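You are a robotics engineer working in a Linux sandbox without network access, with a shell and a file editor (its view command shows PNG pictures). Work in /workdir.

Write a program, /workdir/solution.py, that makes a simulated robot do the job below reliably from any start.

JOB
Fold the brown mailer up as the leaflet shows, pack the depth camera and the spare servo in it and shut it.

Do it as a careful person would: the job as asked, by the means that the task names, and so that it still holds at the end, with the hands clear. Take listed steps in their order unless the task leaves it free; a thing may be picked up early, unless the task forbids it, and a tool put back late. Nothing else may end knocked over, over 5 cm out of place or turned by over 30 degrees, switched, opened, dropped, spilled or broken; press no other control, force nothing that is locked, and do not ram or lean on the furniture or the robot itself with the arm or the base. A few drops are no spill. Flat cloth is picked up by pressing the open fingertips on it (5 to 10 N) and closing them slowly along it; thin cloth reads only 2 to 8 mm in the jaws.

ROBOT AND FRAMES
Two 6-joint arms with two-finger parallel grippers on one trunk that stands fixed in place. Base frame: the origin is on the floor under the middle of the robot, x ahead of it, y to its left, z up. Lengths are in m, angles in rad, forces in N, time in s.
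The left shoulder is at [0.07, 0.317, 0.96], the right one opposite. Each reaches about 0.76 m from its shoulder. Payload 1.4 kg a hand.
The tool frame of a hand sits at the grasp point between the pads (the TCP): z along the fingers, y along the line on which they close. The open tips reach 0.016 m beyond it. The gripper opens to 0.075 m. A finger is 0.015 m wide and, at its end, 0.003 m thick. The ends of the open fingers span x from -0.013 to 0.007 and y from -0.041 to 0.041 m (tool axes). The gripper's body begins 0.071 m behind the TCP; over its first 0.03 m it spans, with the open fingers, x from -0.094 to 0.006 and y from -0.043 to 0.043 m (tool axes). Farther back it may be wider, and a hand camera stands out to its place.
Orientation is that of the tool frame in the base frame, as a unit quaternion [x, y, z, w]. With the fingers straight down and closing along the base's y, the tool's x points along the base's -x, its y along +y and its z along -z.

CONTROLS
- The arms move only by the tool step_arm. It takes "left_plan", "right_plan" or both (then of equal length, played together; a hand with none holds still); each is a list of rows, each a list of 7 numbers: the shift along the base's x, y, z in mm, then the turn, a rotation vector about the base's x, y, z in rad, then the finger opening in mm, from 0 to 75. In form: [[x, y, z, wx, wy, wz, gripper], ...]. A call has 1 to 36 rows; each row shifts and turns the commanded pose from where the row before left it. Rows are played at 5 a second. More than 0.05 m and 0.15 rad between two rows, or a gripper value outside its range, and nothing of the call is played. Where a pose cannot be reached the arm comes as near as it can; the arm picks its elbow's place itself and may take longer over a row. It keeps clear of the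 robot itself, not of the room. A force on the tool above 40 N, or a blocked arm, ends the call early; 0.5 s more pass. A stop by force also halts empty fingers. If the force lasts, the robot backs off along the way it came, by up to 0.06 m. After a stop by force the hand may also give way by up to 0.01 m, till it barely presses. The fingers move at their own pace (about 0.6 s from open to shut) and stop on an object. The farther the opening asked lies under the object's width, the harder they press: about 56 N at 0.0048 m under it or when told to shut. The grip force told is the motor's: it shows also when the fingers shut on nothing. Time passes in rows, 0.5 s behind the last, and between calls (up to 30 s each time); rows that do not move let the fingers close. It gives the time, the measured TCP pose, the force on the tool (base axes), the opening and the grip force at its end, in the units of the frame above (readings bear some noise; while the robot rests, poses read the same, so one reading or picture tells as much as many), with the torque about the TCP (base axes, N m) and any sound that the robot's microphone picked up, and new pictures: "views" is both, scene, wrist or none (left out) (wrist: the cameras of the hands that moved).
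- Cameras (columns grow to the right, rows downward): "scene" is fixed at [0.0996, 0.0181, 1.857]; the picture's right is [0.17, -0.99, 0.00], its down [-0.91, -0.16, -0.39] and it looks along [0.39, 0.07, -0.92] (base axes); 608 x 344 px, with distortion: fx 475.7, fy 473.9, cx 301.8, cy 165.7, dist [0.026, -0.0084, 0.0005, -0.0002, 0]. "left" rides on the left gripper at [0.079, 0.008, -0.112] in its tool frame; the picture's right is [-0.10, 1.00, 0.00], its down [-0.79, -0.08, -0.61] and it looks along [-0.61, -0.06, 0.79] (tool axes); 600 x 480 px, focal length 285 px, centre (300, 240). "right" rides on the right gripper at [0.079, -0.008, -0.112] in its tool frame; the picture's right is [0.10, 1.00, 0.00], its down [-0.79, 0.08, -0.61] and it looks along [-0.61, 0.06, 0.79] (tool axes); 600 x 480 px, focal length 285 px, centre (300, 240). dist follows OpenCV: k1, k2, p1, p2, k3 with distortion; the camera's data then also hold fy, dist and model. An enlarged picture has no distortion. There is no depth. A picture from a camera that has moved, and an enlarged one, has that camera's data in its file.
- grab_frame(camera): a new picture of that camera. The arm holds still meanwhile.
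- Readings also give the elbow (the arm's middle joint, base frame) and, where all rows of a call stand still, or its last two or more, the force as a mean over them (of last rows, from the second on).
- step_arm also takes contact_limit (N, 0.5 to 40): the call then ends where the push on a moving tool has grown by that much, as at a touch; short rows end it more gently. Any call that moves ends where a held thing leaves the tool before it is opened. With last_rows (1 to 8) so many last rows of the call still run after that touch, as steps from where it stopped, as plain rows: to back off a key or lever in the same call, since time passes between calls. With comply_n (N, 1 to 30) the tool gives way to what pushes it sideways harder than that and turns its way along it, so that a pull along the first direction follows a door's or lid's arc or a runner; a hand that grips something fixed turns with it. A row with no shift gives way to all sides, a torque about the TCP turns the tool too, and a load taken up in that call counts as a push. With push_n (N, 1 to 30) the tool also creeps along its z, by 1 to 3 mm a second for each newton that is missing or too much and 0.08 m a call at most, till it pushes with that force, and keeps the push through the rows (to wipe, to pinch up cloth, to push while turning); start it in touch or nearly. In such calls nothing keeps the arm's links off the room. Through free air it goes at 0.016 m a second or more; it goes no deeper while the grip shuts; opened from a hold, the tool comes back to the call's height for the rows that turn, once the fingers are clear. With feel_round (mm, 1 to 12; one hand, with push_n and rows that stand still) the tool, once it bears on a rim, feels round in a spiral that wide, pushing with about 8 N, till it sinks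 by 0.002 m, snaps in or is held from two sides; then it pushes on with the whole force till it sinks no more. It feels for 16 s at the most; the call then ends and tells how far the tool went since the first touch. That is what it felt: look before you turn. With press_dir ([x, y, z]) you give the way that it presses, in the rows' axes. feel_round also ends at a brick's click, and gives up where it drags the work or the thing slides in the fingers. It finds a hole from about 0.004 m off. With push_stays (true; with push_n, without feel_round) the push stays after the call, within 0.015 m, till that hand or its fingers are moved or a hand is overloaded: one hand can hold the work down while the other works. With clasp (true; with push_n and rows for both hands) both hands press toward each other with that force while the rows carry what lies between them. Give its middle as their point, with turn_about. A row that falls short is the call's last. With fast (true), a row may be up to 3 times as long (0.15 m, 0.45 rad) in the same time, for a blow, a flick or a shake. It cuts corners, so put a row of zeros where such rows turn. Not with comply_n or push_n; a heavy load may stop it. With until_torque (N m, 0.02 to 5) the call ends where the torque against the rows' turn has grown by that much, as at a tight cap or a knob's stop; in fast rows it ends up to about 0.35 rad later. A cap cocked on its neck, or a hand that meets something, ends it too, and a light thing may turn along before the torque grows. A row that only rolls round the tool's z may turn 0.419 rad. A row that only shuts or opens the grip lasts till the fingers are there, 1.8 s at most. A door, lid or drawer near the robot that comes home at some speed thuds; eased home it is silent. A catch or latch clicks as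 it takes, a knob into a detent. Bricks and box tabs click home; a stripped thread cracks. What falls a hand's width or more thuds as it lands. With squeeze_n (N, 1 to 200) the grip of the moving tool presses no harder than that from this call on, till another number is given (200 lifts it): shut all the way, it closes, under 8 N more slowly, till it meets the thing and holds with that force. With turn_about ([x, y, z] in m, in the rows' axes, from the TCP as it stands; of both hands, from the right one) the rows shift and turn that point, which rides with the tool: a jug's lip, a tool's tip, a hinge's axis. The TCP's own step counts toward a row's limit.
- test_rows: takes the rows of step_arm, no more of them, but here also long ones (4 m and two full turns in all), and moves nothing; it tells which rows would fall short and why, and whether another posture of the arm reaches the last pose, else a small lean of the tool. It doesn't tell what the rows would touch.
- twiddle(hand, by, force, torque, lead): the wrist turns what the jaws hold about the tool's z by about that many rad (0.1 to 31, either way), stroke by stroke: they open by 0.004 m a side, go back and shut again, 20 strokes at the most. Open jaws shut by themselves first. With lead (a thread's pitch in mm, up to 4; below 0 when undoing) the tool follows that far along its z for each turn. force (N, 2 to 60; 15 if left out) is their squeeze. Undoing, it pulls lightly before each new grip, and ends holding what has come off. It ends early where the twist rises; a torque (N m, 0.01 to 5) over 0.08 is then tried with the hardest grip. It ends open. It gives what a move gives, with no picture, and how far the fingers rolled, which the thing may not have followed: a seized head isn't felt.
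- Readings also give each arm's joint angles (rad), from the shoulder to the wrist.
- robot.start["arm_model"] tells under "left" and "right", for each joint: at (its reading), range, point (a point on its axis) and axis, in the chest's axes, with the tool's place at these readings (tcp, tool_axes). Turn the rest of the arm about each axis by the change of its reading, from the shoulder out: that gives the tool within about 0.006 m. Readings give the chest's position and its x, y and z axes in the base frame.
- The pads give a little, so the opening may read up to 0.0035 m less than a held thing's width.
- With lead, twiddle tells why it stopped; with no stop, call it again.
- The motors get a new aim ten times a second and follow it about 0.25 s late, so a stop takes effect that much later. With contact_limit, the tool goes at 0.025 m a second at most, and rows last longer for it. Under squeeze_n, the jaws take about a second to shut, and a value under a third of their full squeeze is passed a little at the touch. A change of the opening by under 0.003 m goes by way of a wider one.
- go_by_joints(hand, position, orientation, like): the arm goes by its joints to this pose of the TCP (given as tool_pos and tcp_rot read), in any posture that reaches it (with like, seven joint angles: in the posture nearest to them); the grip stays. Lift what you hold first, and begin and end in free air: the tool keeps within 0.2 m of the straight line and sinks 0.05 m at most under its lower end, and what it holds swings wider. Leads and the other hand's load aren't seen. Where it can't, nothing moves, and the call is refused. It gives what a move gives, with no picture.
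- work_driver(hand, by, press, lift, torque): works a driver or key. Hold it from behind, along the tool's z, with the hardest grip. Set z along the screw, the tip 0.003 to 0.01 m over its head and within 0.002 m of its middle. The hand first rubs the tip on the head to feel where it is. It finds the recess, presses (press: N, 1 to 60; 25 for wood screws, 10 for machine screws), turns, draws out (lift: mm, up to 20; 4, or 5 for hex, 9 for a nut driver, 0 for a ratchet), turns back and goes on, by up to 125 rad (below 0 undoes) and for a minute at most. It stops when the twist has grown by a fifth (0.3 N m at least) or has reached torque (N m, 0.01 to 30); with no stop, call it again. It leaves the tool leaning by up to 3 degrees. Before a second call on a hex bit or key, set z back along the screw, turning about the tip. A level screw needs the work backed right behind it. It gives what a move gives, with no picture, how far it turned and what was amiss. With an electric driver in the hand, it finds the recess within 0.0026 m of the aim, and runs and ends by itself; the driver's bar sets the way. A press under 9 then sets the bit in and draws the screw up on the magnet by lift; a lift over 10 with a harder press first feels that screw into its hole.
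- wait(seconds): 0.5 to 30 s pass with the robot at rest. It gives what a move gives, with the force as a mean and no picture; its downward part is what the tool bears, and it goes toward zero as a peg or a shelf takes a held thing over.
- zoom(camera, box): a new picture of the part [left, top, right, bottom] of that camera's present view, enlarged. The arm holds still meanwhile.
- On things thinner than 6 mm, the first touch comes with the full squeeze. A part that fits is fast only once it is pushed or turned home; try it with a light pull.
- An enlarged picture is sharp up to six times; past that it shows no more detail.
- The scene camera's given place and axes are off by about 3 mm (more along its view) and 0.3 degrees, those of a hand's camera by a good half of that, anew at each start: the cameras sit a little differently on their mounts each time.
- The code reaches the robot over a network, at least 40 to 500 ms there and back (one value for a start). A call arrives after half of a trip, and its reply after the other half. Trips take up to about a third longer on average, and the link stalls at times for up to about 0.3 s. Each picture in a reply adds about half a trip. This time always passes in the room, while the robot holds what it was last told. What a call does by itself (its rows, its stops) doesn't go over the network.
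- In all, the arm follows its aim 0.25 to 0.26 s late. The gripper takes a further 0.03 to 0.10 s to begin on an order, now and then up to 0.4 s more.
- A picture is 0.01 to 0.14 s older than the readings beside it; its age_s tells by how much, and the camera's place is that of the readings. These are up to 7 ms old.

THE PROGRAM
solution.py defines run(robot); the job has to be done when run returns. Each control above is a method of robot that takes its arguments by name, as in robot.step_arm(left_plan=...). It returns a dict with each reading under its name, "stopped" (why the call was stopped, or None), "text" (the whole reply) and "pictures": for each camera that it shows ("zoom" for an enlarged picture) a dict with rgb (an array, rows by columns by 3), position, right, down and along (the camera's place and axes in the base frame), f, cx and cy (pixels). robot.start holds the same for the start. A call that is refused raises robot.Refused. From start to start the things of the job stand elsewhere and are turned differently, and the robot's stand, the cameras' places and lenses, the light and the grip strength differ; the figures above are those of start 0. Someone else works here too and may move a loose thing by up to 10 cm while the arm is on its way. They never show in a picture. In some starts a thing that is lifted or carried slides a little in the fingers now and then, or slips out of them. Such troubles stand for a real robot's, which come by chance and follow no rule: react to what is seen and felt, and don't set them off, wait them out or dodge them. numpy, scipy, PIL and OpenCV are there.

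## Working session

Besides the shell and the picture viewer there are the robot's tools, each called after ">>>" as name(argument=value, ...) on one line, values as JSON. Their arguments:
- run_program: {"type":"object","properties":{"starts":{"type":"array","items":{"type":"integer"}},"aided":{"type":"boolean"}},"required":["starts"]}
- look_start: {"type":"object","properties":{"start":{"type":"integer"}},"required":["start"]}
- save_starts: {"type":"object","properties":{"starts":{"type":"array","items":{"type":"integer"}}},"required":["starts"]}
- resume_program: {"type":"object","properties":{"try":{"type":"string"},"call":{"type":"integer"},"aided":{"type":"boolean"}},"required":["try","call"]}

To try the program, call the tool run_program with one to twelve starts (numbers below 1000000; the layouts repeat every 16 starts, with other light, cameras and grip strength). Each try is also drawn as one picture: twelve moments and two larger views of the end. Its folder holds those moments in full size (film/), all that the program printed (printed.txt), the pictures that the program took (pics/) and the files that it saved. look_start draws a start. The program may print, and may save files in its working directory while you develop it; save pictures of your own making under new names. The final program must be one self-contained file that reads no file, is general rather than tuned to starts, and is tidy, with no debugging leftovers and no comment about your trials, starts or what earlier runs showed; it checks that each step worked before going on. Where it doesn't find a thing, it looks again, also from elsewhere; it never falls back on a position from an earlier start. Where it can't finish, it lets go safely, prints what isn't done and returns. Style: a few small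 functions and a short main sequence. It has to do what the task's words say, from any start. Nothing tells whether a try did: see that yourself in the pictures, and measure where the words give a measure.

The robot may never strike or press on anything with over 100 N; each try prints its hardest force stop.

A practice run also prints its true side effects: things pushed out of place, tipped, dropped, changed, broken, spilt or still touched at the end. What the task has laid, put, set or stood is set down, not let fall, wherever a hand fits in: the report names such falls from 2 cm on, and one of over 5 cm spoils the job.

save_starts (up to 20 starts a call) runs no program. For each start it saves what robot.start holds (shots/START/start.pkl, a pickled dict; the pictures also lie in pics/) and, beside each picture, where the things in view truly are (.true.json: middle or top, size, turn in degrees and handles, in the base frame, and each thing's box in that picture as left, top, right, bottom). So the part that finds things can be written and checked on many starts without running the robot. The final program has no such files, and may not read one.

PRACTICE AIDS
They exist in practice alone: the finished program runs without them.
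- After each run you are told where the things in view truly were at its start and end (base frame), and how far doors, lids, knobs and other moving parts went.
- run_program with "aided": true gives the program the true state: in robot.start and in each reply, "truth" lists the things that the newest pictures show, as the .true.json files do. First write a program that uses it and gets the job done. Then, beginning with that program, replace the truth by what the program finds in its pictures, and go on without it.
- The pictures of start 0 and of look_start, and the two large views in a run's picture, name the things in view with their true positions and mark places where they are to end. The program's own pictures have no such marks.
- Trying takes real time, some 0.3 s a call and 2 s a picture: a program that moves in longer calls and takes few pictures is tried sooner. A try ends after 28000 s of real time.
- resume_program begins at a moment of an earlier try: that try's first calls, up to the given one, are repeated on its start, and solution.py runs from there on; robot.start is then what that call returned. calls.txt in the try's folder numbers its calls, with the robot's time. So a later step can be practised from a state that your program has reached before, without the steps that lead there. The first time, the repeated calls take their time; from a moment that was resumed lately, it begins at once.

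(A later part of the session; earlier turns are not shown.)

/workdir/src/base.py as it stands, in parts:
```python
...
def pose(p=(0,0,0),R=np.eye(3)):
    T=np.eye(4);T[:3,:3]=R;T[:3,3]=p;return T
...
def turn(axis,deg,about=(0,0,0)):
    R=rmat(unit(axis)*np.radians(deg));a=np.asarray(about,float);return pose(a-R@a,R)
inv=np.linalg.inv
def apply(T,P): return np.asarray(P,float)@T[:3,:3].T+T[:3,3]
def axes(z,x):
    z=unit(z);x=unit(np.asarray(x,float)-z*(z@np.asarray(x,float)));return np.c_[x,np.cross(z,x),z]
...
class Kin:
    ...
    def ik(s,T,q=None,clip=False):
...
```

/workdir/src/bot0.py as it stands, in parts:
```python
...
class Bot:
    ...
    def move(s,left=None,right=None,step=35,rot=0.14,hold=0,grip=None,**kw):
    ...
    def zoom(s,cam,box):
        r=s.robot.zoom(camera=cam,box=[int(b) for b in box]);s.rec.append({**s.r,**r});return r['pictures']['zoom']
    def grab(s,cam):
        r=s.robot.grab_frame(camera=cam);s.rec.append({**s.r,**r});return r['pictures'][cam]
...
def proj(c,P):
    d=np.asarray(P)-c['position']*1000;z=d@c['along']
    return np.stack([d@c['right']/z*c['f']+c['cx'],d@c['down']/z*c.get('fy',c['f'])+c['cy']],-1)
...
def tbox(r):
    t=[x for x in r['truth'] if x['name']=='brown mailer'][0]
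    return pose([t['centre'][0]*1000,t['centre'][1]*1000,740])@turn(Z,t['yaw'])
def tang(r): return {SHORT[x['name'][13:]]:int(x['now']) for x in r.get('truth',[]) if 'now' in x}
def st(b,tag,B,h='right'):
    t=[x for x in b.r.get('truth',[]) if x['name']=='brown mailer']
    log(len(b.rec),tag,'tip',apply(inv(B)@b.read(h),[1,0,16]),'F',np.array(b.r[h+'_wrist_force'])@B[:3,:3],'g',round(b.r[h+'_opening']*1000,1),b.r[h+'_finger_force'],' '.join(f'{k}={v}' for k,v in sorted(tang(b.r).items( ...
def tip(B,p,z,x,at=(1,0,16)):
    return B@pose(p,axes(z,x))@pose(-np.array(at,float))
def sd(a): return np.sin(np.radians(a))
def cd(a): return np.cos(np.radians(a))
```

>>> resume_program(try="010_start11", call=7, aided=true)

```text
start 11: the program ran to its end; ended at 42 s after 8 calls; force stops 2, the hardest at 51 N; side effects: mailer is still touched; picture: runs/011_start11/film.png
truly, at the start (base frame, m): brown mailer middle [0.416, -0.017, 0.741], turned -96.0 degrees; depth camera middle [0.358, -0.314, 0.749], turned -64.0 degrees; brown mailer inside top [0.42, -0.017, 0.743], turned -96.0 degrees; spare servo middle [0.383, 0.296, 0.75], turned 124.0 degrees; brown mailer left front ear middle [0.347, 0.094, 0.741], turned to -0.0 degrees (shut 90.0, open 0.0); brown mailer left outer wall middle [0.429, 0.097, 0.741], turned to -0.0 degrees (shut 90.0, open 0.0); brown mailer front wall middle [0.335, -0.008, 0.741], turned to 0.0 degrees (shut 90.0, open 0.0); brown mailer left wall top middle [0.432, 0.13, 0.741], turned to -0.0 degrees (shut 90.0, open 0.0); brown mailer left inner wall middle [0.436, 0.163, 0.741], turned to -0.0 degrees (shut 90.0, open 0.0); brown mailer right front ear middle [0.325, -0.11, 0.741], turned to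 -0.0 degrees (shut 90.0, open 0.0); brown mailer left back ear middle [0.508, 0.076, 0.741], turned to 0.0 degrees (shut 90.0, open 0.0); brown mailer right outer wall middle [0.404, -0.13, 0.741], turned to -0.0 degrees (shut 90.0, open 0.0); brown mailer right wall top middle [0.4, -0.164, 0.741], turned to -0.0 degrees (shut 90.0, open 0.0); brown mailer back wall middle [0.498, -0.026, 0.741], turned to -0.0 degrees (shut 90.0, open 0.0); brown mailer right inner wall middle [0.397, -0.196, 0.741], turned to -0.0 degrees (shut 90.0, open 0.0); brown mailer right back ear middle [0.485, -0.127, 0.741], turned to 0.0 degrees (shut 90.0, open 0.0)
truly, at the end (base frame, m): brown mailer middle [0.399, -0.037, 0.741], turned -90.0 degrees; depth camera middle [0.358, -0.314, 0.749], turned -64.0 degrees; brown mailer inside top [0.403, -0.037, 0.743], turned -90.0 degrees; spare servo middle [0.383, 0.296, 0.75], turned 124.0 degrees; brown mailer front wall middle [0.318, -0.036, 0.741], turned to -0.0 degrees (shut 90.0, open 0.0); brown mailer left outer wall middle [0.4, 0.077, 0.742], turned to 0.1 degrees (shut 90.0, open 0.0); brown mailer left back ear middle [0.481, 0.065, 0.742], turned to 0.0 degrees (shut 90.0, open 0.0); brown mailer right front ear middle [0.318, -0.139, 0.742], turned to 1.4 degrees (shut 90.0, open 0.0); brown mailer back wall middle [0.482, -0.037, 0.742], turned to 0.0 degrees (shut 90.0, open 0.0); brown mailer left wall top middle [0.401, 0.111, 0.742], turned to -0.0 degrees (shut 90.0, open 0.0); brown mailer left front ear middle [0.32, 0.066, 0.742], turned to 1.0 degrees (shut 90.0, open 0.0); brown mailer left inner wall middle [0.401, 0.144, 0.742], turned to -0.0 degrees (shut 90.0, open 0.0); brown mailer right outer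 wall middle [0.399, -0.151, 0.742], turned to 0.1 degrees (shut 90.0, open 0.0); brown mailer left lid wing middle [0.563, 0.056, 0.742], turned to 0.0 degrees (shut 90.0, open 0.0); brown mailer lid middle [0.562, -0.038, 0.742], turned to -0.0 degrees (shut 90.0, open 0.0); brown mailer right wall top middle [0.398, -0.185, 0.742], turned to -0.0 degrees (shut 90.0, open 0.0)
truly, parts that move: brown mailer left front ear turns from 90 (shut) to 0 (open) degrees: -0 at the start, -0 to 1 on the way, 1 at the end; brown mailer left outer wall turns from 90 (shut) to 0 (open) degrees: -0 at the start, -0 to 0.1 on the way, 0.1 at the end; brown mailer front wall turns from 90 (shut) to 0 (open) degrees: 0 at the start, -0.2 to 10.1 on the way, -0 at the end; brown mailer left wall top turns from 90 (shut) to 0 (open) degrees: -0 at the start, -0 to -0 on the way, -0 at the end; brown mailer left inner wall turns from 90 (shut) to 0 (open) degrees: -0 at the start, -0 to -0 on the way, -0 at the end; brown mailer right front ear turns from 90 (shut) to 0 (open) degrees: -0 at the start, -0 to 1.5 on the way, 1.4 at the end; brown mailer left back ear turns from 90 (shut) to 0 (open) degrees: 0 at the start, 0 to 0 on the way, 0 at the end; brown mailer right outer wall turns from 90 (shut) to 0 (open) degrees: -0 at the start, -0 to 0.6 on the way, 0.1 at the end
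```

```bash
cd /workdir; P=$(ls -d runs/* | tail -1); cat $P/log.txt
```

```text
2 a12.5 tip [  44.4 -110.3    0.5] F [ 2.8 -1.7 -7. ] g 0.0 43.3 F=10 ([0.395, -0.034, 0.741], -93.0, 0)
3 a30.0 tip [  46.4 -107.2   14.9] F [ 0.6 -1.6 -5.7] g 0.0 42.9 F=3 ([0.399, -0.036, 0.741], -90.0, 0)
STOP stopped in row 10 (right hand): the force on the tool passed its limit at 51 N (the readings are from after the stop); the commanded pose is now the measured one
5 ['stops so far: 1, the hardest at 51 N', 'stopped in row 10 (right hand): the force on the tool passed its limit at 51 N (the readings are from after the stop); the commanded pose is now the measured one']
5 rel tip [ 35.5 -96.4   6.6] F [ 1.7 -5.3 13.4] g 0.0 0.1 LFe=1 ([0.399, -0.036, 0.741], -90.0, 0)
5 wait tip [ 35.5 -96.3   6.6] F [ 1.3 -4.6 13.2] g 0.0 0.0 LFe=1 ([0.399, -0.037, 0.741], -90.0, 0)
STOP stopped in row 5 (right hand): the force on the tool passed its limit at 51 N (the readings are from after the stop); the commanded pose is now the measured one
6 ['stops so far: 2, the hardest at 51 N', 'stopped in row 5 (right hand): the force on the tool passed its limit at 51 N (the readings are from after the stop); the commanded pose is now the measured one']
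6 a27.5 tip [ 36.  -94.9   6.3] F [ 1.8 -8.5 19.5] g 0.0 0.0 LFe=1 RFe=1 ([0.399, -0.037, 0.742], -90.0, 0)
7 ['stops so far: 2, the hardest at 51 N']
7 a60.0 tip [ 37.2 -82.6  35.4] F [-0.6 -0.9 -4.3] g 0.0 0.0 LFe=1 RFe=1 ([0.399, -0.037, 0.741], -90.0, 0)
```

```bash
cd /workdir; cat > src/e1.py <<'EOF'
def main(b):
    B=tbox(b.r)
    zl=[0.7*sd(15),0.7*sd(15),-cd(15)];xl=[-1,-1,0]
    def P(y,z,t=25): return tip(B,[45,y,z],[-0.35,sd(t),-cd(t)],X)
    b.move(left=tip(B,[-20,15,60],zl,xl),right=P(-150,150),grip=70)
    b.move(left=tip(B,[-20,15,10],zl,xl),step=10,hold=2)
    b.move(left=tip(B,[-20,15,0],zl,xl),step=4,hold=2);st(b,'press',B,'left')
    b.move(left=B@pose([0,-58,0])@turn(Z,8)@inv(B)@tip(B,[-20,15,0],zl,xl),step=4,hold=2);st(b,'drag',B,'left')
    b.move(left=pose([0,0,30])@b.cmd['left'],step=8,hold=2);st(b,'up',B,'left')
    B=tbox(b.r)
    b.move(left=tip(B,[-20,15,12],zl,xl),step=10,hold=2)
    b.move(left=tip(B,[-20,15,-10],zl,xl),step=3,hold=2);st(b,'press',B,'left')
    def A(a,r=42,o=4): return P(-51.5-r*cd(a)-o*sd(a),1.5+r*sd(a)-o*cd(a))
    b.move(right=[P(-128,40),P(-125,-25),P(-105,-25),P(-95,-15)],step=6,grip=0);st(b,'under',B)
    a0=0
    for am in(30,60,90,120,140):
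        for a in np.linspace(a0,am,4)[1:]:
            b.move(right=[A(x) for x in np.linspace(a0,a,5)],step=5);a0=a;st(b,f'a{a}',B)
        if tang(b.r)['F']<3:break
        b.grab('scene')
        for a in np.arange(am-15,-20,-15):
            f=tang(b.r)['F']
            b.move(right=A(a),step=4);a0=a;st(b,f'rel{a}',B)
            if tang(b.r)['F']>f-2 and a<am-20:break
        b.r=b.robot.wait(seconds=10);st(b,'wait',B)
EOF
cat src/base.py src/bot0.py src/e1.py > solution.py
```

```text
(no output)
```

>>> run_program(starts=[11], aided=true)

```text
start 11: the program ran to its end; ended at 151 s after 66 calls; force stops 1, the hardest at 44 N; side effects: mailer is still touched; mailer front is still touched; picture: runs/012_start11/film.png
truly, at the start (base frame, m): brown mailer middle [0.416, -0.017, 0.741], turned -96.0 degrees; depth camera middle [0.358, -0.314, 0.749], turned -64.0 degrees; brown mailer inside top [0.42, -0.017, 0.743], turned -96.0 degrees; spare servo middle [0.383, 0.296, 0.75], turned 124.0 degrees; brown mailer left front ear middle [0.347, 0.094, 0.741], turned to -0.0 degrees (shut 90.0, open 0.0); brown mailer left outer wall middle [0.429, 0.097, 0.741], turned to -0.0 degrees (shut 90.0, open 0.0); brown mailer front wall middle [0.335, -0.008, 0.741], turned to 0.0 degrees (shut 90.0, open 0.0); brown mailer left wall top middle [0.432, 0.13, 0.741], turned to -0.0 degrees (shut 90.0, open 0.0); brown mailer left inner wall middle [0.436, 0.163, 0.741], turned to -0.0 degrees (shut 90.0, open 0.0); brown mailer right front ear middle [0.325, -0.11, 0.741], turned to -0.0 degrees (shut 90.0, open 0.0); brown mailer left back ear middle [0.508, 0.076, 0.741], turned to 0.0 degrees (shut 90.0, open 0.0); brown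 mailer right outer wall middle [0.404, -0.13, 0.741], turned to -0.0 degrees (shut 90.0, open 0.0); brown mailer right wall top middle [0.4, -0.164, 0.741], turned to -0.0 degrees (shut 90.0, open 0.0); brown mailer back wall middle [0.498, -0.026, 0.741], turned to -0.0 degrees (shut 90.0, open 0.0); brown mailer right inner wall middle [0.397, -0.196, 0.741], turned to -0.0 degrees (shut 90.0, open 0.0); brown mailer right back ear middle [0.485, -0.127, 0.741], turned to 0.0 degrees (shut 90.0, open 0.0)
truly, at the end (base frame, m): brown mailer middle [0.396, -0.023, 0.741], turned -92.0 degrees; depth camera middle [0.358, -0.314, 0.749], turned -64.0 degrees; brown mailer inside top [0.4, -0.023, 0.743], turned -92.0 degrees; spare servo middle [0.383, 0.296, 0.75], turned 124.0 degrees; brown mailer front wall middle [0.329, -0.021, 0.767], turned to 58.2 degrees (shut 90.0, open 0.0); brown mailer right front ear middle [0.326, -0.123, 0.766], turned to 0.0 degrees (shut 90.0, open 0.0); brown mailer back wall middle [0.478, -0.026, 0.742], turned to 0.0 degrees (shut 90.0, open 0.0); brown mailer left outer wall middle [0.4, 0.091, 0.742], turned to 0.1 degrees (shut 90.0, open 0.0); brown mailer left back ear middle [0.48, 0.077, 0.742], turned to 0.0 degrees (shut 90.0, open 0.0); brown mailer right outer wall middle [0.392, -0.137, 0.742], turned to 0.1 degrees (shut 90.0, open 0.0); brown mailer left front ear middle [0.333, 0.082, 0.766], turned to 0.1 degrees (shut 90.0, open 0.0); brown mailer left wall top middle [0.401, 0.125, 0.742], turned to -0.0 degrees (shut 90.0, open 0.0); brown mailer right wall top middle [0.391, -0.171, 0.742], turned to -0.0 degrees (shut 90.0, open 0.0); brown mailer left inner wall middle [0.403, 0.158, 0.742], turned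 to -0.0 degrees (shut 90.0, open 0.0); brown mailer lid middle [0.559, -0.029, 0.742], turned to -0.0 degrees (shut 90.0, open 0.0); brown mailer right back ear middle [0.473, -0.128, 0.742], turned to 0.0 degrees (shut 90.0, open 0.0)
truly, parts that move: brown mailer left front ear turns from 90 (shut) to 0 (open) degrees: -0 at the start, -0 to 0.1 on the way, 0.1 at the end; brown mailer left outer wall turns from 90 (shut) to 0 (open) degrees: -0 at the start, -0 to 0.3 on the way, 0.1 at the end; brown mailer front wall turns from 90 (shut) to 0 (open) degrees: 0 at the start, 0 to 102.9 on the way, 58.2 at the end; brown mailer left wall top turns from 90 (shut) to 0 (open) degrees: -0 at the start, -0 to -0 on the way, -0 at the end; brown mailer left inner wall turns from 90 (shut) to 0 (open) degrees: -0 at the start, -0 to -0 on the way, -0 at the end; brown mailer right front ear turns from 90 (shut) to 0 (open) degrees: -0 at the start, -0 to 0.1 on the way, 0 at the end; brown mailer left back ear turns from 90 (shut) to 0 (open) degrees: 0 at the start, 0 to 0 on the way, 0 at the end; brown mailer right outer wall turns from 90 (shut) to 0 (open) degrees: -0 at the start, -0 to 0.2 on the way, 0.1 at the end
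```

```bash
cd /workdir; P=$(ls -d runs/* | tail -1); cat $P/log.txt
```

```text
3 press tip [-21.4  13.9   5.9] F [-3.6 -3.7 11.2] g 70.0 0.0  ([0.416, -0.017, 0.741], -96.0, 0)
4 drag tip [-13.1 -20.3   9.3] F [-1.5  5.7  9.9] g 69.7 0.1  ([0.398, -0.022, 0.741], -95.0, 0)
5 up tip [-23.1 -45.3  26.4] F [ 1.   0.6 -3.5] g 70.0 0.1  ([0.391, -0.02, 0.742], -95.0, 0)
7 press tip [-20.4  13.1   3.2] F [-3.6 -2.6 25.2] g 69.8 0.1  ([0.391, -0.02, 0.741], -95.0, 0)
9 under tip [  51.4 -110.8  -24.7] F [ 0.4 -6.8 -5.1] g 0.0 37.5 F=3 ([0.394, -0.021, 0.741], -93.0, 0)
10 a10.0 tip [  51.2 -108.5   -5.1] F [-1.5 -2.9 -7.5] g 0.0 38.0 F=15 ([0.394, -0.022, 0.741], -93.0, 0)
11 a20.0 tip [  51.3 -106.4    2.1] F [-0.1 -4.7 -6.9] g 0.0 38.2 F=20 ([0.394, -0.022, 0.741], -93.0, 0)
12 a30.0 tip [  51.3 -103.1    9. ] F [ 1.  -5.4 -6.5] g 0.0 38.0 F=28 ([0.394, -0.022, 0.741], -93.0, 0)
14 rel15 tip [  51.9 -106.8    1.3] F [ 0.1 -5.2  2.6] g 0.0 38.6 F=21 ([0.394, -0.022, 0.741], -93.0, 0)
15 rel0 tip [  52.3 -109.6  -11.2] F [ 1.6 -6.3  5. ] g 0.0 38.4 F=9 ([0.394, -0.022, 0.741], -93.0, 0)
16 rel-15 tip [  53.2 -109.3  -21.2] F [  2.6 -10.3   8. ] g 0.0 37.8  ([0.395, -0.022, 0.741], -93.0, 0)
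16 wait tip [  53.2 -108.9  -21.4] F [ 2.1 -9.6  6.6] g 0.0 37.9  ([0.395, -0.022, 0.741], -93.0, 0)
17 a10.0 tip [  52.1 -106.6   -5.1] F [ 1.1 -4.4 -5.6] g 0.0 37.9 F=14 ([0.395, -0.022, 0.741], -93.0, 0)
18 a35.0 tip [ 51.9 -99.3  13. ] F [ 1.3 -3.5 -6.8] g 0.0 37.5 F=32 ([0.395, -0.022, 0.741], -93.0, 0)
19 a60.0 tip [ 51.8 -86.7  27.2] F [-0.  -3.4 -5.8] g 0.0 37.4 F=49 ([0.395, -0.022, 0.741], -93.0, 0)
21 rel45 tip [ 51.1 -91.8  23.5] F [ 1.3 -1.   2.1] g 0.0 38.0 F=45 ([0.395, -0.022, 0.741], -93.0, 0)
22 rel30 tip [ 52.7 -99.   13.3] F [ 1.1 -2.1  3.7] g 0.0 37.5 F=33 ([0.395, -0.022, 0.741], -93.0, 0)
23 rel15 tip [  53.  -104.5    2.5] F [ 1.1 -4.8  5.4] g 0.0 37.7 F=22 ([0.395, -0.022, 0.741], -93.0, 0)
24 rel0 tip [  53.1 -107.9  -10.2] F [-0.4 -6.3  4.5] g 0.0 37.8 F=10 ([0.395, -0.022, 0.741], -92.0, 0)
25 rel-15 tip [  53.4 -108.1  -22. ] F [  3.1 -11.4   8.9] g 0.0 38.2  ([0.395, -0.022, 0.741], -92.0, 0)
25 wait tip [  53.5 -107.7  -22.2] F [ 2.5 -8.8  7.2] g 0.0 37.9  ([0.396, -0.022, 0.741], -92.0, 0)
26 a20.0 tip [  52.4 -102.1    3.8] F [ 1.2 -4.6 -4.2] g 0.0 38.1 F=24 ([0.396, -0.022, 0.741], -92.0, 0)
27 a55.0 tip [ 51.6 -88.1  24.7] F [ 0.5 -4.7 -5.9] g 0.0 37.3 F=46 ([0.396, -0.022, 0.741], -92.0, 0)
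28 a90.0 tip [ 50.8 -62.1  38.5] F [ 5.5 -7.   4.4] g 0.0 38.1 F=74 ([0.396, -0.022, 0.741], -92.0, 0)
30 rel75 tip [ 50.7 -73.   34.8] F [-3.7  1.2 -3.6] g 0.0 37.7 F=64 ([0.396, -0.022, 0.741], -92.0, 0)
31 rel60 tip [ 49.8 -81.2  31.3] F [-1.3 -0.2  0.7] g 0.0 38.6 F=56 ([0.396, -0.022, 0.741], -92.0, 0)
32 rel45 tip [ 49.9 -88.5  25.4] F [ 0.4 -0.5  3.6] g 0.0 37.8 F=48 ([0.396, -0.022, 0.741], -92.0, 0)
33 rel30 tip [ 48.9 -94.3  16.3] F [ 1.3 -0.8  3.2] g 0.0 37.9 F=39 ([0.396, -0.022, 0.741], -92.0, 0)
34 rel15 tip [ 46.9 -96.2   6.4] F [ 0.5 -0.9  3.5] g 0.0 38.3 F=37 ([0.396, -0.022, 0.741], -92.0, 0)
35 rel0 tip [ 47.6 -95.9  -5. ] F [ 0.3 -1.1  4. ] g 0.0 37.8 F=36 ([0.396, -0.022, 0.741], -92.0, 0)
35 wait tip [ 47.5 -95.8  -5.1] F [ 0.6 -1.3  2.3] g 0.0 37.9 F=36 ([0.396, -0.022, 0.741], -92.0, 0)
36 a40.0 tip [ 45.  -87.9  22.3] F [-0.2 -1.7 -4. ] g 0.0 38.4 F=46 ([0.396, -0.022, 0.741], -92.0, 0)
37 a80.0 tip [ 45.7 -67.3  38.4] F [ 0.5 -5.3 -0.8] g 0.0 38.3 F=69 ([0.396, -0.022, 0.741], -92.0, 0)
38 a120.0 tip [ 48.2 -51.3  31.6] F [  3.1 -10.1   3.6] g 0.0 38.7 F=86 ([0.396, -0.022, 0.741], -92.0, 0)
40 rel105 tip [ 48.4 -55.1  35.2] F [-3.3  1.4 -4.3] g 0.0 38.4 F=81 ([0.396, -0.022, 0.741], -92.0, 0)
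41 rel90 tip [ 48.2 -61.9  37.5] F [-3.4  1.5 -4.1] g 0.0 38.1 F=75 ([0.396, -0.022, 0.741], -92.0, 0)
42 rel75 tip [ 48.1 -71.5  36.2] F [-2.4  2.4 -3.6] g 0.0 37.7 F=66 ([0.396, -0.022, 0.741], -92.0, 0)
43 rel60 tip [ 47.7 -77.8  33.4] F [-1.9  0.6  0.3] g 0.0 38.6 F=60 ([0.396, -0.023, 0.741], -92.0, 0)
44 rel45 tip [ 47.4 -85.9  27.2] F [1.1 0.2 3.3] g 0.0 38.0 F=51 ([0.396, -0.023, 0.741], -92.0, 0)
45 rel30 tip [ 46.  -91.   18.6] F [-0.2  0.6  3.8] g 0.0 38.4 F=45 ([0.396, -0.023, 0.741], -92.0, 0)
46 rel15 tip [ 45.4 -93.5   8.3] F [0.7 1.3 2.3] g 0.0 38.3 F=43 ([0.396, -0.023, 0.741], -92.0, 0)
47 rel0 tip [ 48.4 -92.7   1.7] F [  4.7 -14.2  32.7] g 0.0 37.9 F=43 ([0.396, -0.023, 0.741], -92.0, 0)
47 wait tip [ 48.4 -92.7   1.8] F [  4.4 -15.5  32.3] g 0.0 37.6 F=43 ([0.396, -0.023, 0.741], -92.0, 0)
48 a46.666666666666664 tip [ 45.1 -83.9  27.5] F [-1.4 -1.5 -4.6] g 0.0 37.9 F=51 ([0.396, -0.023, 0.741], -92.0, 0)
49 a93.33333333333333 tip [ 45.5 -59.2  40.5] F [ 2.4 -6.1  2.3] g 0.0 38.1 F=77 ([0.396, -0.023, 0.741], -92.0, 0)
STOP None
50 ['right hand out of reach, approached as far as the arm can: row 8 (row 8: the arm would meet the other arm; short by 0.004 m and 0.0 rad)']
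50 a140.0 tip [ 48.4 -44.2  30.8] F [ 2.  -9.2  5.3] g 0.0 37.1 F=102 ([0.396, -0.023, 0.741], -92.0, 0)
STOP None
52 ['right hand out of reach, approached as far as the arm can: row 1 (row 1: the arm would meet the other arm; short by 0.004 m and 0.017 rad)']
52 rel125 tip [ 48.4 -44.   30.8] F [ 1.5 -9.2  6.2] g 0.0 37.9 F=102 ([0.396, -0.023, 0.741], -92.0, 0)
53 rel110 tip [ 48.2 -45.7  34.5] F [-3.7 -0.3 -2.9] g 0.0 37.6 F=98 ([0.396, -0.023, 0.741], -92.0, 0)
54 rel95 tip [ 47.2 -48.5  40.6] F [-2.9  0.2 -3.4] g 0.0 37.9 F=93 ([0.396, -0.023, 0.741], -92.0, 0)
55 rel80 tip [ 47.1 -56.2  41.5] F [-2.8  1.  -3.8] g 0.0 37.3 F=82 ([0.396, -0.023, 0.741], -92.0, 0)
56 rel65 tip [ 45.9 -62.7  39.5] F [-2.3  2.1 -2.1] g 0.0 38.2 F=73 ([0.396, -0.023, 0.741], -92.0, 0)
57 rel50 tip [ 43.8 -69.3  36.5] F [0.9 0.1 2.4] g 0.0 38.1 F=68 ([0.396, -0.023, 0.741], -92.0, 0)
58 rel35 tip [ 42.4 -74.6  28.4] F [ 1.1 -0.4  3.2] g 0.0 38.2 F=62 ([0.396, -0.023, 0.741], -92.0, 0)
59 rel20 tip [ 42.7 -78.7  18.2] F [ 1.2 -0.1  3.2] g 0.0 37.9 F=57 ([0.396, -0.023, 0.741], -92.0, 0)
60 rel5 tip [ 42.7 -79.7   7.5] F [ 1.7 -0.2  2.4] g 0.0 38.0 F=54 ([0.396, -0.023, 0.741], -92.0, 0)
STOP stopped in row 3 (right hand): the force on the tool passed its limit at 44 N (the readings are from after the stop); the commanded pose is now the measured one
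61 ['stops so far: 1, the hardest at 44 N', 'stopped in row 3 (right hand): the force on the tool passed its limit at 44 N (the readings are from after the stop); the commanded pose is now the measured one']
61 rel-10 tip [ 44.2 -74.4   6.1] F [0.3 0.5 4.5] g 0.0 0.1 F=58 ([0.396, -0.023, 0.741], -92.0, 0)
61 wait tip [ 44.1 -74.4   6.2] F [ 0.5 -1.8  5.1] g 0.0 0.1 F=58 ([0.396, -0.023, 0.741], -92.0, 0)
```

```bash
cd /workdir; cat > src/e1.py <<'EOF'
def main(b):
    B=tbox(b.r);rng=np.random.default_rng(1)
    b.rec.append(b.r)
    K={h:Kin(b.r,h) for h in b.cmd};D=axes(-Z,-X)
    b.move(left=pose([250,480,960],D),right=pose([250,-480,960],D),grip=0)
    sc=b.robot.start['pictures']['scene'];u=proj(sc,apply(B,[[x,y,0] for x in(-215,215) for y in(-115,270)]))
    b.zoom('scene',[*np.maximum(u.min(0),0),*np.minimum(u.max(0),[608,344])])
    for i in range(14):
        T={}
        for h,sg in(('left',1),('right',-1)):
            while True:
                p=np.array([B[0,3]+rng.uniform(-70,90),B[1,3]+sg*rng.uniform(110,170),rng.uniform(800,900)])
                az=np.radians(-sg*rng.uniform(20,110));t=rng.uniform(0,50)
                z=np.array([np.cos(az)*sd(t),np.sin(az)*sd(t),-cd(t)])
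                T[h]=pose(p,axes(z,[-np.cos(az),-np.sin(az),0]))@turn(Z,rng.uniform(-100,100))
                q,e=K[h].ik(T[h])
                if e<1e-3 and (q>K[h].rng[:,0]+0.15).all() and (q<K[h].rng[:,1]-0.15).all() and q[2]>0.9 and apply(T[h],[-44,0,-200])[0]>220:break
        b.move(**T,hold=4,views='wrist')
EOF
cat src/base.py src/bot0.py src/e1.py > solution.py
```

```text
(no output)
```

>>> run_program(starts=[11,1,13,5], aided=true)

```text
start 11: the program ran to its end; ended at 61 s after 16 calls; force stops 0; side effects: none; picture: runs/013_start11/film.png
truly, at the start (base frame, m): brown mailer middle [0.416, -0.017, 0.741], turned -96.0 degrees; depth camera middle [0.358, -0.314, 0.749], turned -64.0 degrees; brown mailer inside top [0.42, -0.017, 0.743], turned -96.0 degrees; spare servo middle [0.383, 0.296, 0.75], turned 124.0 degrees; brown mailer left front ear middle [0.347, 0.094, 0.741], turned to -0.0 degrees (shut 90.0, open 0.0); brown mailer left outer wall middle [0.429, 0.097, 0.741], turned to -0.0 degrees (shut 90.0, open 0.0); brown mailer front wall middle [0.335, -0.008, 0.741], turned to 0.0 degrees (shut 90.0, open 0.0); brown mailer left wall top middle [0.432, 0.13, 0.741], turned to -0.0 degrees (shut 90.0, open 0.0); brown mailer left inner wall middle [0.436, 0.163, 0.741], turned to -0.0 degrees (shut 90.0, open 0.0); brown mailer right front ear middle [0.325, -0.11, 0.741], turned to -0.0 degrees (shut 90.0, open 0.0); brown mailer left back ear middle [0.508, 0.076, 0.741], turned to 0.0 degrees (shut 90.0, open 0.0); brown mailer right outer wall middle [0.404, -0.13, 0.741], turned to -0.0 degrees (shut 90.0, open 0.0); brown mailer right wall top middle [0.4, -0.164, 0.741], turned to -0.0 degrees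 (shut 90.0, open 0.0); brown mailer back wall middle [0.498, -0.026, 0.741], turned to -0.0 degrees (shut 90.0, open 0.0); brown mailer right inner wall middle [0.397, -0.196, 0.741], turned to -0.0 degrees (shut 90.0, open 0.0); brown mailer right back ear middle [0.485, -0.127, 0.741], turned to 0.0 degrees (shut 90.0, open 0.0)
truly, at the end (base frame, m): brown mailer middle [0.416, -0.017, 0.741], turned -96.0 degrees; depth camera middle [0.358, -0.314, 0.749], turned -64.0 degrees; brown mailer inside top [0.42, -0.017, 0.743], turned -96.0 degrees; spare servo middle [0.383, 0.296, 0.75], turned 124.0 degrees; brown mailer left wall top middle [0.432, 0.13, 0.741], turned to -0.0 degrees (shut 90.0, open 0.0); brown mailer left inner wall middle [0.436, 0.163, 0.741], turned to -0.0 degrees (shut 90.0, open 0.0); brown mailer left outer wall middle [0.429, 0.097, 0.741], turned to -0.0 degrees (shut 90.0, open 0.0); brown mailer left front ear middle [0.347, 0.094, 0.741], turned to -0.0 degrees (shut 90.0, open 0.0); brown mailer right wall top middle [0.4, -0.164, 0.741], turned to -0.0 degrees (shut 90.0, open 0.0); brown mailer right outer wall middle [0.404, -0.13, 0.741], turned to -0.0 degrees (shut 90.0, open 0.0); brown mailer right front ear middle [0.325, -0.11, 0.741], turned to -0.0 degrees (shut 90.0, open 0.0); brown mailer right inner wall middle [0.397, -0.196, 0.741], turned to -0.0 degrees (shut 90.0, open 0.0); brown mailer left back ear middle [0.508, 0.076, 0.741], turned to 0.0 degrees (shut 90.0, open 0.0); brown mailer right back ear middle [0.485, -0.127, 0.741], turned to 0.0 degrees (shut 90.0, open 0.0); brown mailer front wall middle [0.335, -0.008, 0.741], turned to 0.0 degrees (shut 90.0, open 0.0); brown mailer back wall middle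 [0.498, -0.026, 0.741], turned to -0.0 degrees (shut 90.0, open 0.0)
truly, parts that move: brown mailer left front ear turns from 90 (shut) to 0 (open) degrees: -0 at the start, -0 to -0 on the way, -0 at the end; brown mailer left outer wall turns from 90 (shut) to 0 (open) degrees: -0 at the start, -0 to -0 on the way, -0 at the end; brown mailer front wall turns from 90 (shut) to 0 (open) degrees: 0 at the start, 0 to 0 on the way, 0 at the end; brown mailer left wall top turns from 90 (shut) to 0 (open) degrees: -0 at the start, -0 to -0 on the way, -0 at the end; brown mailer left inner wall turns from 90 (shut) to 0 (open) degrees: -0 at the start, -0 to -0 on the way, -0 at the end; brown mailer right front ear turns from 90 (shut) to 0 (open) degrees: -0 at the start, -0 to -0 on the way, -0 at the end; brown mailer left back ear turns from 90 (shut) to 0 (open) degrees: 0 at the start, 0 to 0 on the way, 0 at the end; brown mailer right outer wall turns from 90 (shut) to 0 (open) degrees: -0 at the start, -0 to -0 on the way, -0 at the end

start 1: the program ran to its end; ended at 62 s after 16 calls; force stops 0; side effects: none; picture: runs/013_start1/film.png
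truly, at the start (base frame, m): brown mailer middle [0.402, 0.067, 0.741], turned 5.0 degrees; depth camera middle [0.382, -0.235, 0.749], turned -89.0 degrees; brown mailer inside top [0.401, 0.071, 0.743], turned 5.0 degrees; spare servo middle [0.397, 0.369, 0.75], turned 148.0 degrees; brown mailer left lid wing middle [0.293, 0.22, 0.741], turned to 0.0 degrees (shut 90.0, open 0.0); brown mailer lid middle [0.387, 0.229, 0.741], turned to -0.0 degrees (shut 90.0, open 0.0); brown mailer left back ear middle [0.292, 0.138, 0.741], turned to 0.0 degrees (shut 90.0, open 0.0); brown mailer tuck flap middle [0.38, 0.305, 0.741], turned to -0.0 degrees (shut 90.0, open 0.0); brown mailer back wall middle [0.394, 0.149, 0.741], turned to -0.0 degrees (shut 90.0, open 0.0); brown mailer right lid wing middle [0.481, 0.238, 0.741], turned to 0.0 degrees (shut 90.0, open 0.0); brown mailer left outer wall middle [0.288, 0.057, 0.741], turned to -0.0 degrees (shut 90.0, open 0.0); brown mailer right back ear middle [0.496, 0.157, 0.741], turned to 0.0 degrees (shut 90.0, open 0.0); brown mailer left wall top middle [0.254, 0.054, 0.741], turned to -0.0 degrees (shut 90.0, open 0.0); brown mailer left front ear middle [0.307, -0.022, 0.741], turned to -0.0 degrees (shut 90.0, open 0.0); brown mailer left inner wall middle [0.222, 0.051, 0.741], turned to -0.0 degrees (shut 90.0, open 0.0); brown mailer right outer wall middle [0.515, 0.078, 0.741], turned to -0.0 degrees (shut 90.0, open 0.0)
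truly, at the end (base frame, m): brown mailer middle [0.402, 0.067, 0.741], turned 5.0 degrees; depth camera middle [0.382, -0.235, 0.749], turned -89.0 degrees; brown mailer inside top [0.401, 0.071, 0.743], turned 5.0 degrees; spare servo middle [0.397, 0.369, 0.75], turned 148.0 degrees; brown mailer lid middle [0.387, 0.229, 0.741], turned to -0.0 degrees (shut 90.0, open 0.0); brown mailer back wall middle [0.394, 0.149, 0.741], turned to -0.0 degrees (shut 90.0, open 0.0); brown mailer tuck flap middle [0.38, 0.305, 0.741], turned to -0.0 degrees (shut 90.0, open 0.0); brown mailer right lid wing middle [0.481, 0.238, 0.741], turned to 0.0 degrees (shut 90.0, open 0.0); brown mailer left lid wing middle [0.293, 0.22, 0.741], turned to 0.0 degrees (shut 90.0, open 0.0); brown mailer left front ear middle [0.307, -0.022, 0.741], turned to -0.0 degrees (shut 90.0, open 0.0); brown mailer front wall middle [0.409, -0.014, 0.741], turned to 0.0 degrees (shut 90.0, open 0.0); brown mailer right back ear middle [0.496, 0.157, 0.741], turned to 0.0 degrees (shut 90.0, open 0.0); brown mailer left back ear middle [0.292, 0.138, 0.741], turned to 0.0 degrees (shut 90.0, open 0.0); brown mailer left outer wall middle [0.288, 0.057, 0.741], turned to -0.0 degrees (shut 90.0, open 0.0); brown mailer left wall top middle [0.254, 0.054, 0.741], turned to -0.0 degrees (shut 90.0, open 0.0); brown mailer right front ear middle [0.511, -0.003, 0.741], turned to -0.0 degrees (shut 90.0, open 0.0)
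truly, parts that move: brown mailer left lid wing turns from 90 (shut) to 0 (open) degrees: 0 at the start, 0 to 0 on the way, 0 at the end; brown mailer lid turns from 90 (shut) to 0 (open) degrees: -0 at the start, -0 to -0 on the way, -0 at the end; brown mailer left back ear turns from 90 (shut) to 0 (open) degrees: 0 at the start, 0 to 0 on the way, 0 at the end; brown mailer tuck flap turns from 90 (shut) to 0 (open) degrees: -0 at the start, -0 to -0 on the way, -0 at the end; brown mailer back wall turns from 90 (shut) to 0 (open) degrees: -0 at the start, -0 to -0 on the way, -0 at the end; brown mailer right lid wing turns from 90 (shut) to 0 (open) degrees: 0 at the start, 0 to 0 on the way, 0 at the end; brown mailer left outer wall turns from 90 (shut) to 0 (open) degrees: -0 at the start, -0 to -0 on the way, -0 at the end; brown mailer right back ear turns from 90 (shut) to 0 (open) degrees: 0 at the start, 0 to 0 on the way, 0 at the end

start 13: the program ran to its end; ended at 57 s after 16 calls; force stops 0; side effects: none; picture: runs/013_start13/film.png
truly, at the start (base frame, m): brown mailer middle [0.406, 0.044, 0.741], turned -89.0 degrees; depth camera middle [0.596, -0.143, 0.749], turned 156.0 degrees; brown mailer inside top [0.41, 0.044, 0.743], turned -89.0 degrees; spare servo middle [0.51, 0.295, 0.75], turned 0.0 degrees; brown mailer left inner wall middle [0.402, 0.225, 0.741], turned to -0.0 degrees (shut 90.0, open 0.0); brown mailer right inner wall middle [0.409, -0.137, 0.741], turned to -0.0 degrees (shut 90.0, open 0.0); brown mailer left wall top middle [0.403, 0.192, 0.741], turned to -0.0 degrees (shut 90.0, open 0.0); brown mailer right wall top middle [0.408, -0.104, 0.741], turned to -0.0 degrees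 (shut 90.0, open 0.0)
truly, at the end (base frame, m): brown mailer middle [0.406, 0.044, 0.741], turned -89.0 degrees; depth camera middle [0.596, -0.143, 0.749], turned 156.0 degrees; brown mailer inside top [0.41, 0.044, 0.743], turned -89.0 degrees; spare servo middle [0.51, 0.295, 0.75], turned 0.0 degrees; brown mailer left wall top middle [0.403, 0.192, 0.741], turned to -0.0 degrees (shut 90.0, open 0.0); brown mailer left inner wall middle [0.402, 0.225, 0.741], turned to -0.0 degrees (shut 90.0, open 0.0); brown mailer left outer wall middle [0.404, 0.158, 0.741], turned to -0.0 degrees (shut 90.0, open 0.0); brown mailer left front ear middle [0.323, 0.145, 0.741], turned to -0.0 degrees (shut 90.0, open 0.0); brown mailer left back ear middle [0.484, 0.148, 0.741], turned to 0.0 degrees (shut 90.0, open 0.0); brown mailer right front ear middle [0.327, -0.06, 0.741], turned to -0.0 degrees (shut 90.0, open 0.0); brown mailer right outer wall middle [0.408, -0.07, 0.741], turned to -0.0 degrees (shut 90.0, open 0.0); brown mailer right wall top middle [0.408, -0.104, 0.741], turned to -0.0 degrees (shut 90.0, open 0.0); brown mailer right inner wall middle [0.409, -0.137, 0.741], turned to -0.0 degrees (shut 90.0, open 0.0); brown mailer front wall middle [0.324, 0.042, 0.741], turned to 0.0 degrees (shut 90.0, open 0.0); brown mailer right back ear middle [0.488, -0.057, 0.741], turned to 0.0 degrees (shut 90.0, open 0.0); brown mailer left lid wing middle [0.566, 0.141, 0.741], turned to 0.0 degrees (shut 90.0, open 0.0)
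truly, parts that move: brown mailer left inner wall turns from 90 (shut) to 0 (open) degrees: -0 at the start, -0 to -0 on the way, -0 at the end; brown mailer right inner wall turns from 90 (shut) to 0 (open) degrees: -0 at the start, -0 to -0 on the way, -0 at the end; brown mailer left wall top turns from 90 (shut) to 0 (open) degrees: -0 at the start, -0 to -0 on the way, -0 at the end; brown mailer right wall top turns from 90 (shut) to 0 (open) degrees: -0 at the start, -0 to -0 on the way, -0 at the end; brown mailer left front ear turns from 90 (shut) to 0 (open) degrees: -0 at the start, -0 to -0 on the way, -0 at the end; brown mailer left outer wall turns from 90 (shut) to 0 (open) degrees: -0 at the start, -0 to -0 on the way, -0 at the end; brown mailer left back ear turns from 90 (shut) to 0 (open) degrees: 0 at the start, 0 to 0 on the way, 0 at the end; brown mailer right back ear turns from 90 (shut) to 0 (open) degrees: 0 at the start, 0 to 0 on the way, 0 at the end

start 5: the program ran to its end; ended at 68 s after 16 calls; force stops 0; side effects: none; picture: runs/013_start5/film.png
truly, at the start (base frame, m): brown mailer middle [0.327, 0.03, 0.741], turned -72.0 degrees; depth camera middle [0.385, -0.248, 0.749], turned 157.0 degrees; brown mailer inside top [0.33, 0.031, 0.743], turned -72.0 degrees; spare servo middle [0.373, 0.349, 0.75], turned 43.0 degrees; brown mailer left outer wall middle [0.291, 0.138, 0.741], turned to -0.0 degrees (shut 90.0, open 0.0); brown mailer left wall top middle [0.28, 0.17, 0.741], turned to -0.0 degrees (shut 90.0, open 0.0); brown mailer right front ear middle [0.283, -0.093, 0.741], turned to -0.0 degrees (shut 90.0, open 0.0); brown mailer left back ear middle [0.371, 0.153, 0.741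], turned to 0.0 degrees (shut 90.0, open 0.0); brown mailer left inner wall middle [0.269, 0.202, 0.741], turned to -0.0 degrees (shut 90.0, open 0.0); brown mailer front wall middle [0.249, 0.004, 0.741], turned to 0.0 degrees (shut 90.0, open 0.0); brown mailer left front ear middle [0.218, 0.102, 0.741], turned to -0.0 degrees (shut 90.0, open 0.0); brown mailer right outer wall middle [0.363, -0.078, 0.741], turned to -0.0 degrees (shut 90.0, open 0.0); brown mailer right wall top middle [0.374, -0.11, 0.741], turned to -0.0 degrees (shut 90.0, open 0.0); brown mailer back wall middle [0.405, 0.056, 0.741], turned to -0.0 degrees (shut 90.0, open 0.0); brown mailer right inner wall middle [0.384, -0.141, 0.741], turned to -0.0 degrees (shut 90.0, open 0.0); brown mailer left lid wing middle [0.451, 0.171, 0.741], turned to 0.0 degrees (shut 90.0, open 0.0)
truly, at the end (base frame, m): brown mailer middle [0.327, 0.03, 0.741], turned -72.0 degrees; depth camera middle [0.385, -0.248, 0.749], turned 157.0 degrees; brown mailer inside top [0.33, 0.031, 0.743], turned -72.0 degrees; spare servo middle [0.373, 0.349, 0.75], turned 43.0 degrees; brown mailer left wall top middle [0.28, 0.17, 0.741], turned to -0.0 degrees (shut 90.0, open 0.0); brown mailer left inner wall middle [0.269, 0.202, 0.741], turned to -0.0 degrees (shut 90.0, open 0.0); brown mailer left outer wall middle [0.291, 0.138, 0.741], turned to -0.0 degrees (shut 90.0, open 0.0); brown mailer left back ear middle [0.371, 0.153, 0.741], turned to 0.0 degrees (shut 90.0, open 0.0); brown mailer right front ear middle [0.283, -0.093, 0.741], turned to -0.0 degrees (shut 90.0, open 0.0); brown mailer right outer wall middle [0.363, -0.078, 0.741], turned to -0.0 degrees (shut 90.0, open 0.0); brown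 mailer left lid wing middle [0.451, 0.171, 0.741], turned to 0.0 degrees (shut 90.0, open 0.0); brown mailer right wall top middle [0.374, -0.11, 0.741], turned to -0.0 degrees (shut 90.0, open 0.0); brown mailer left front ear middle [0.218, 0.102, 0.741], turned to -0.0 degrees (shut 90.0, open 0.0); brown mailer front wall middle [0.249, 0.004, 0.741], turned to 0.0 degrees (shut 90.0, open 0.0); brown mailer right inner wall middle [0.384, -0.141, 0.741], turned to -0.0 degrees (shut 90.0, open 0.0); brown mailer back wall middle [0.405, 0.056, 0.741], turned to -0.0 degrees (shut 90.0, open 0.0)
truly, parts that move: brown mailer left outer wall turns from 90 (shut) to 0 (open) degrees: -0 at the start, -0 to -0 on the way, -0 at the end; brown mailer left wall top turns from 90 (shut) to 0 (open) degrees: -0 at the start, -0 to -0 on the way, -0 at the end; brown mailer right front ear turns from 90 (shut) to 0 (open) degrees: -0 at the start, -0 to -0 on the way, -0 at the end; brown mailer left back ear turns from 90 (shut) to 0 (open) degrees: 0 at the start, 0 to 0 on the way, 0 at the end; brown mailer left inner wall turns from 90 (shut) to 0 (open) degrees: -0 at the start, -0 to -0 on the way, -0 at the end; brown mailer front wall turns from 90 (shut) to 0 (open) degrees: 0 at the start, 0 to 0 on the way, 0 at the end; brown mailer left front ear turns from 90 (shut) to 0 (open) degrees: -0 at the start, -0 to -0 on the way, -0 at the end; brown mailer right outer wall turns from 90 (shut) to 0 (open) degrees: -0 at the start, -0 to -0 on the way, -0 at the end
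```

```bash
cd /workdir; ls -l --time-style=full-iso runs/*/rec.pkl | tail -4; cat runs/01[3-9]*/log.txt
```

```text
-rw-r--r-- 1 agent agent 27278708 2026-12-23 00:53:20.089203449 +0000 runs/013_start1/rec.pkl
-rw-r--r-- 1 agent agent 27279279 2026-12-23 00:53:18.369203527 +0000 runs/013_start11/rec.pkl
-rw-r--r-- 1 agent agent 27276868 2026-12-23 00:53:17.469203567 +0000 runs/013_start13/rec.pkl
-rw-r--r-- 1 agent agent 27279881 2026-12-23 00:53:21.445203389 +0000 runs/013_start5/rec.pklcat: 'runs/01[3-9]*/log.txt': No such file or directory
```

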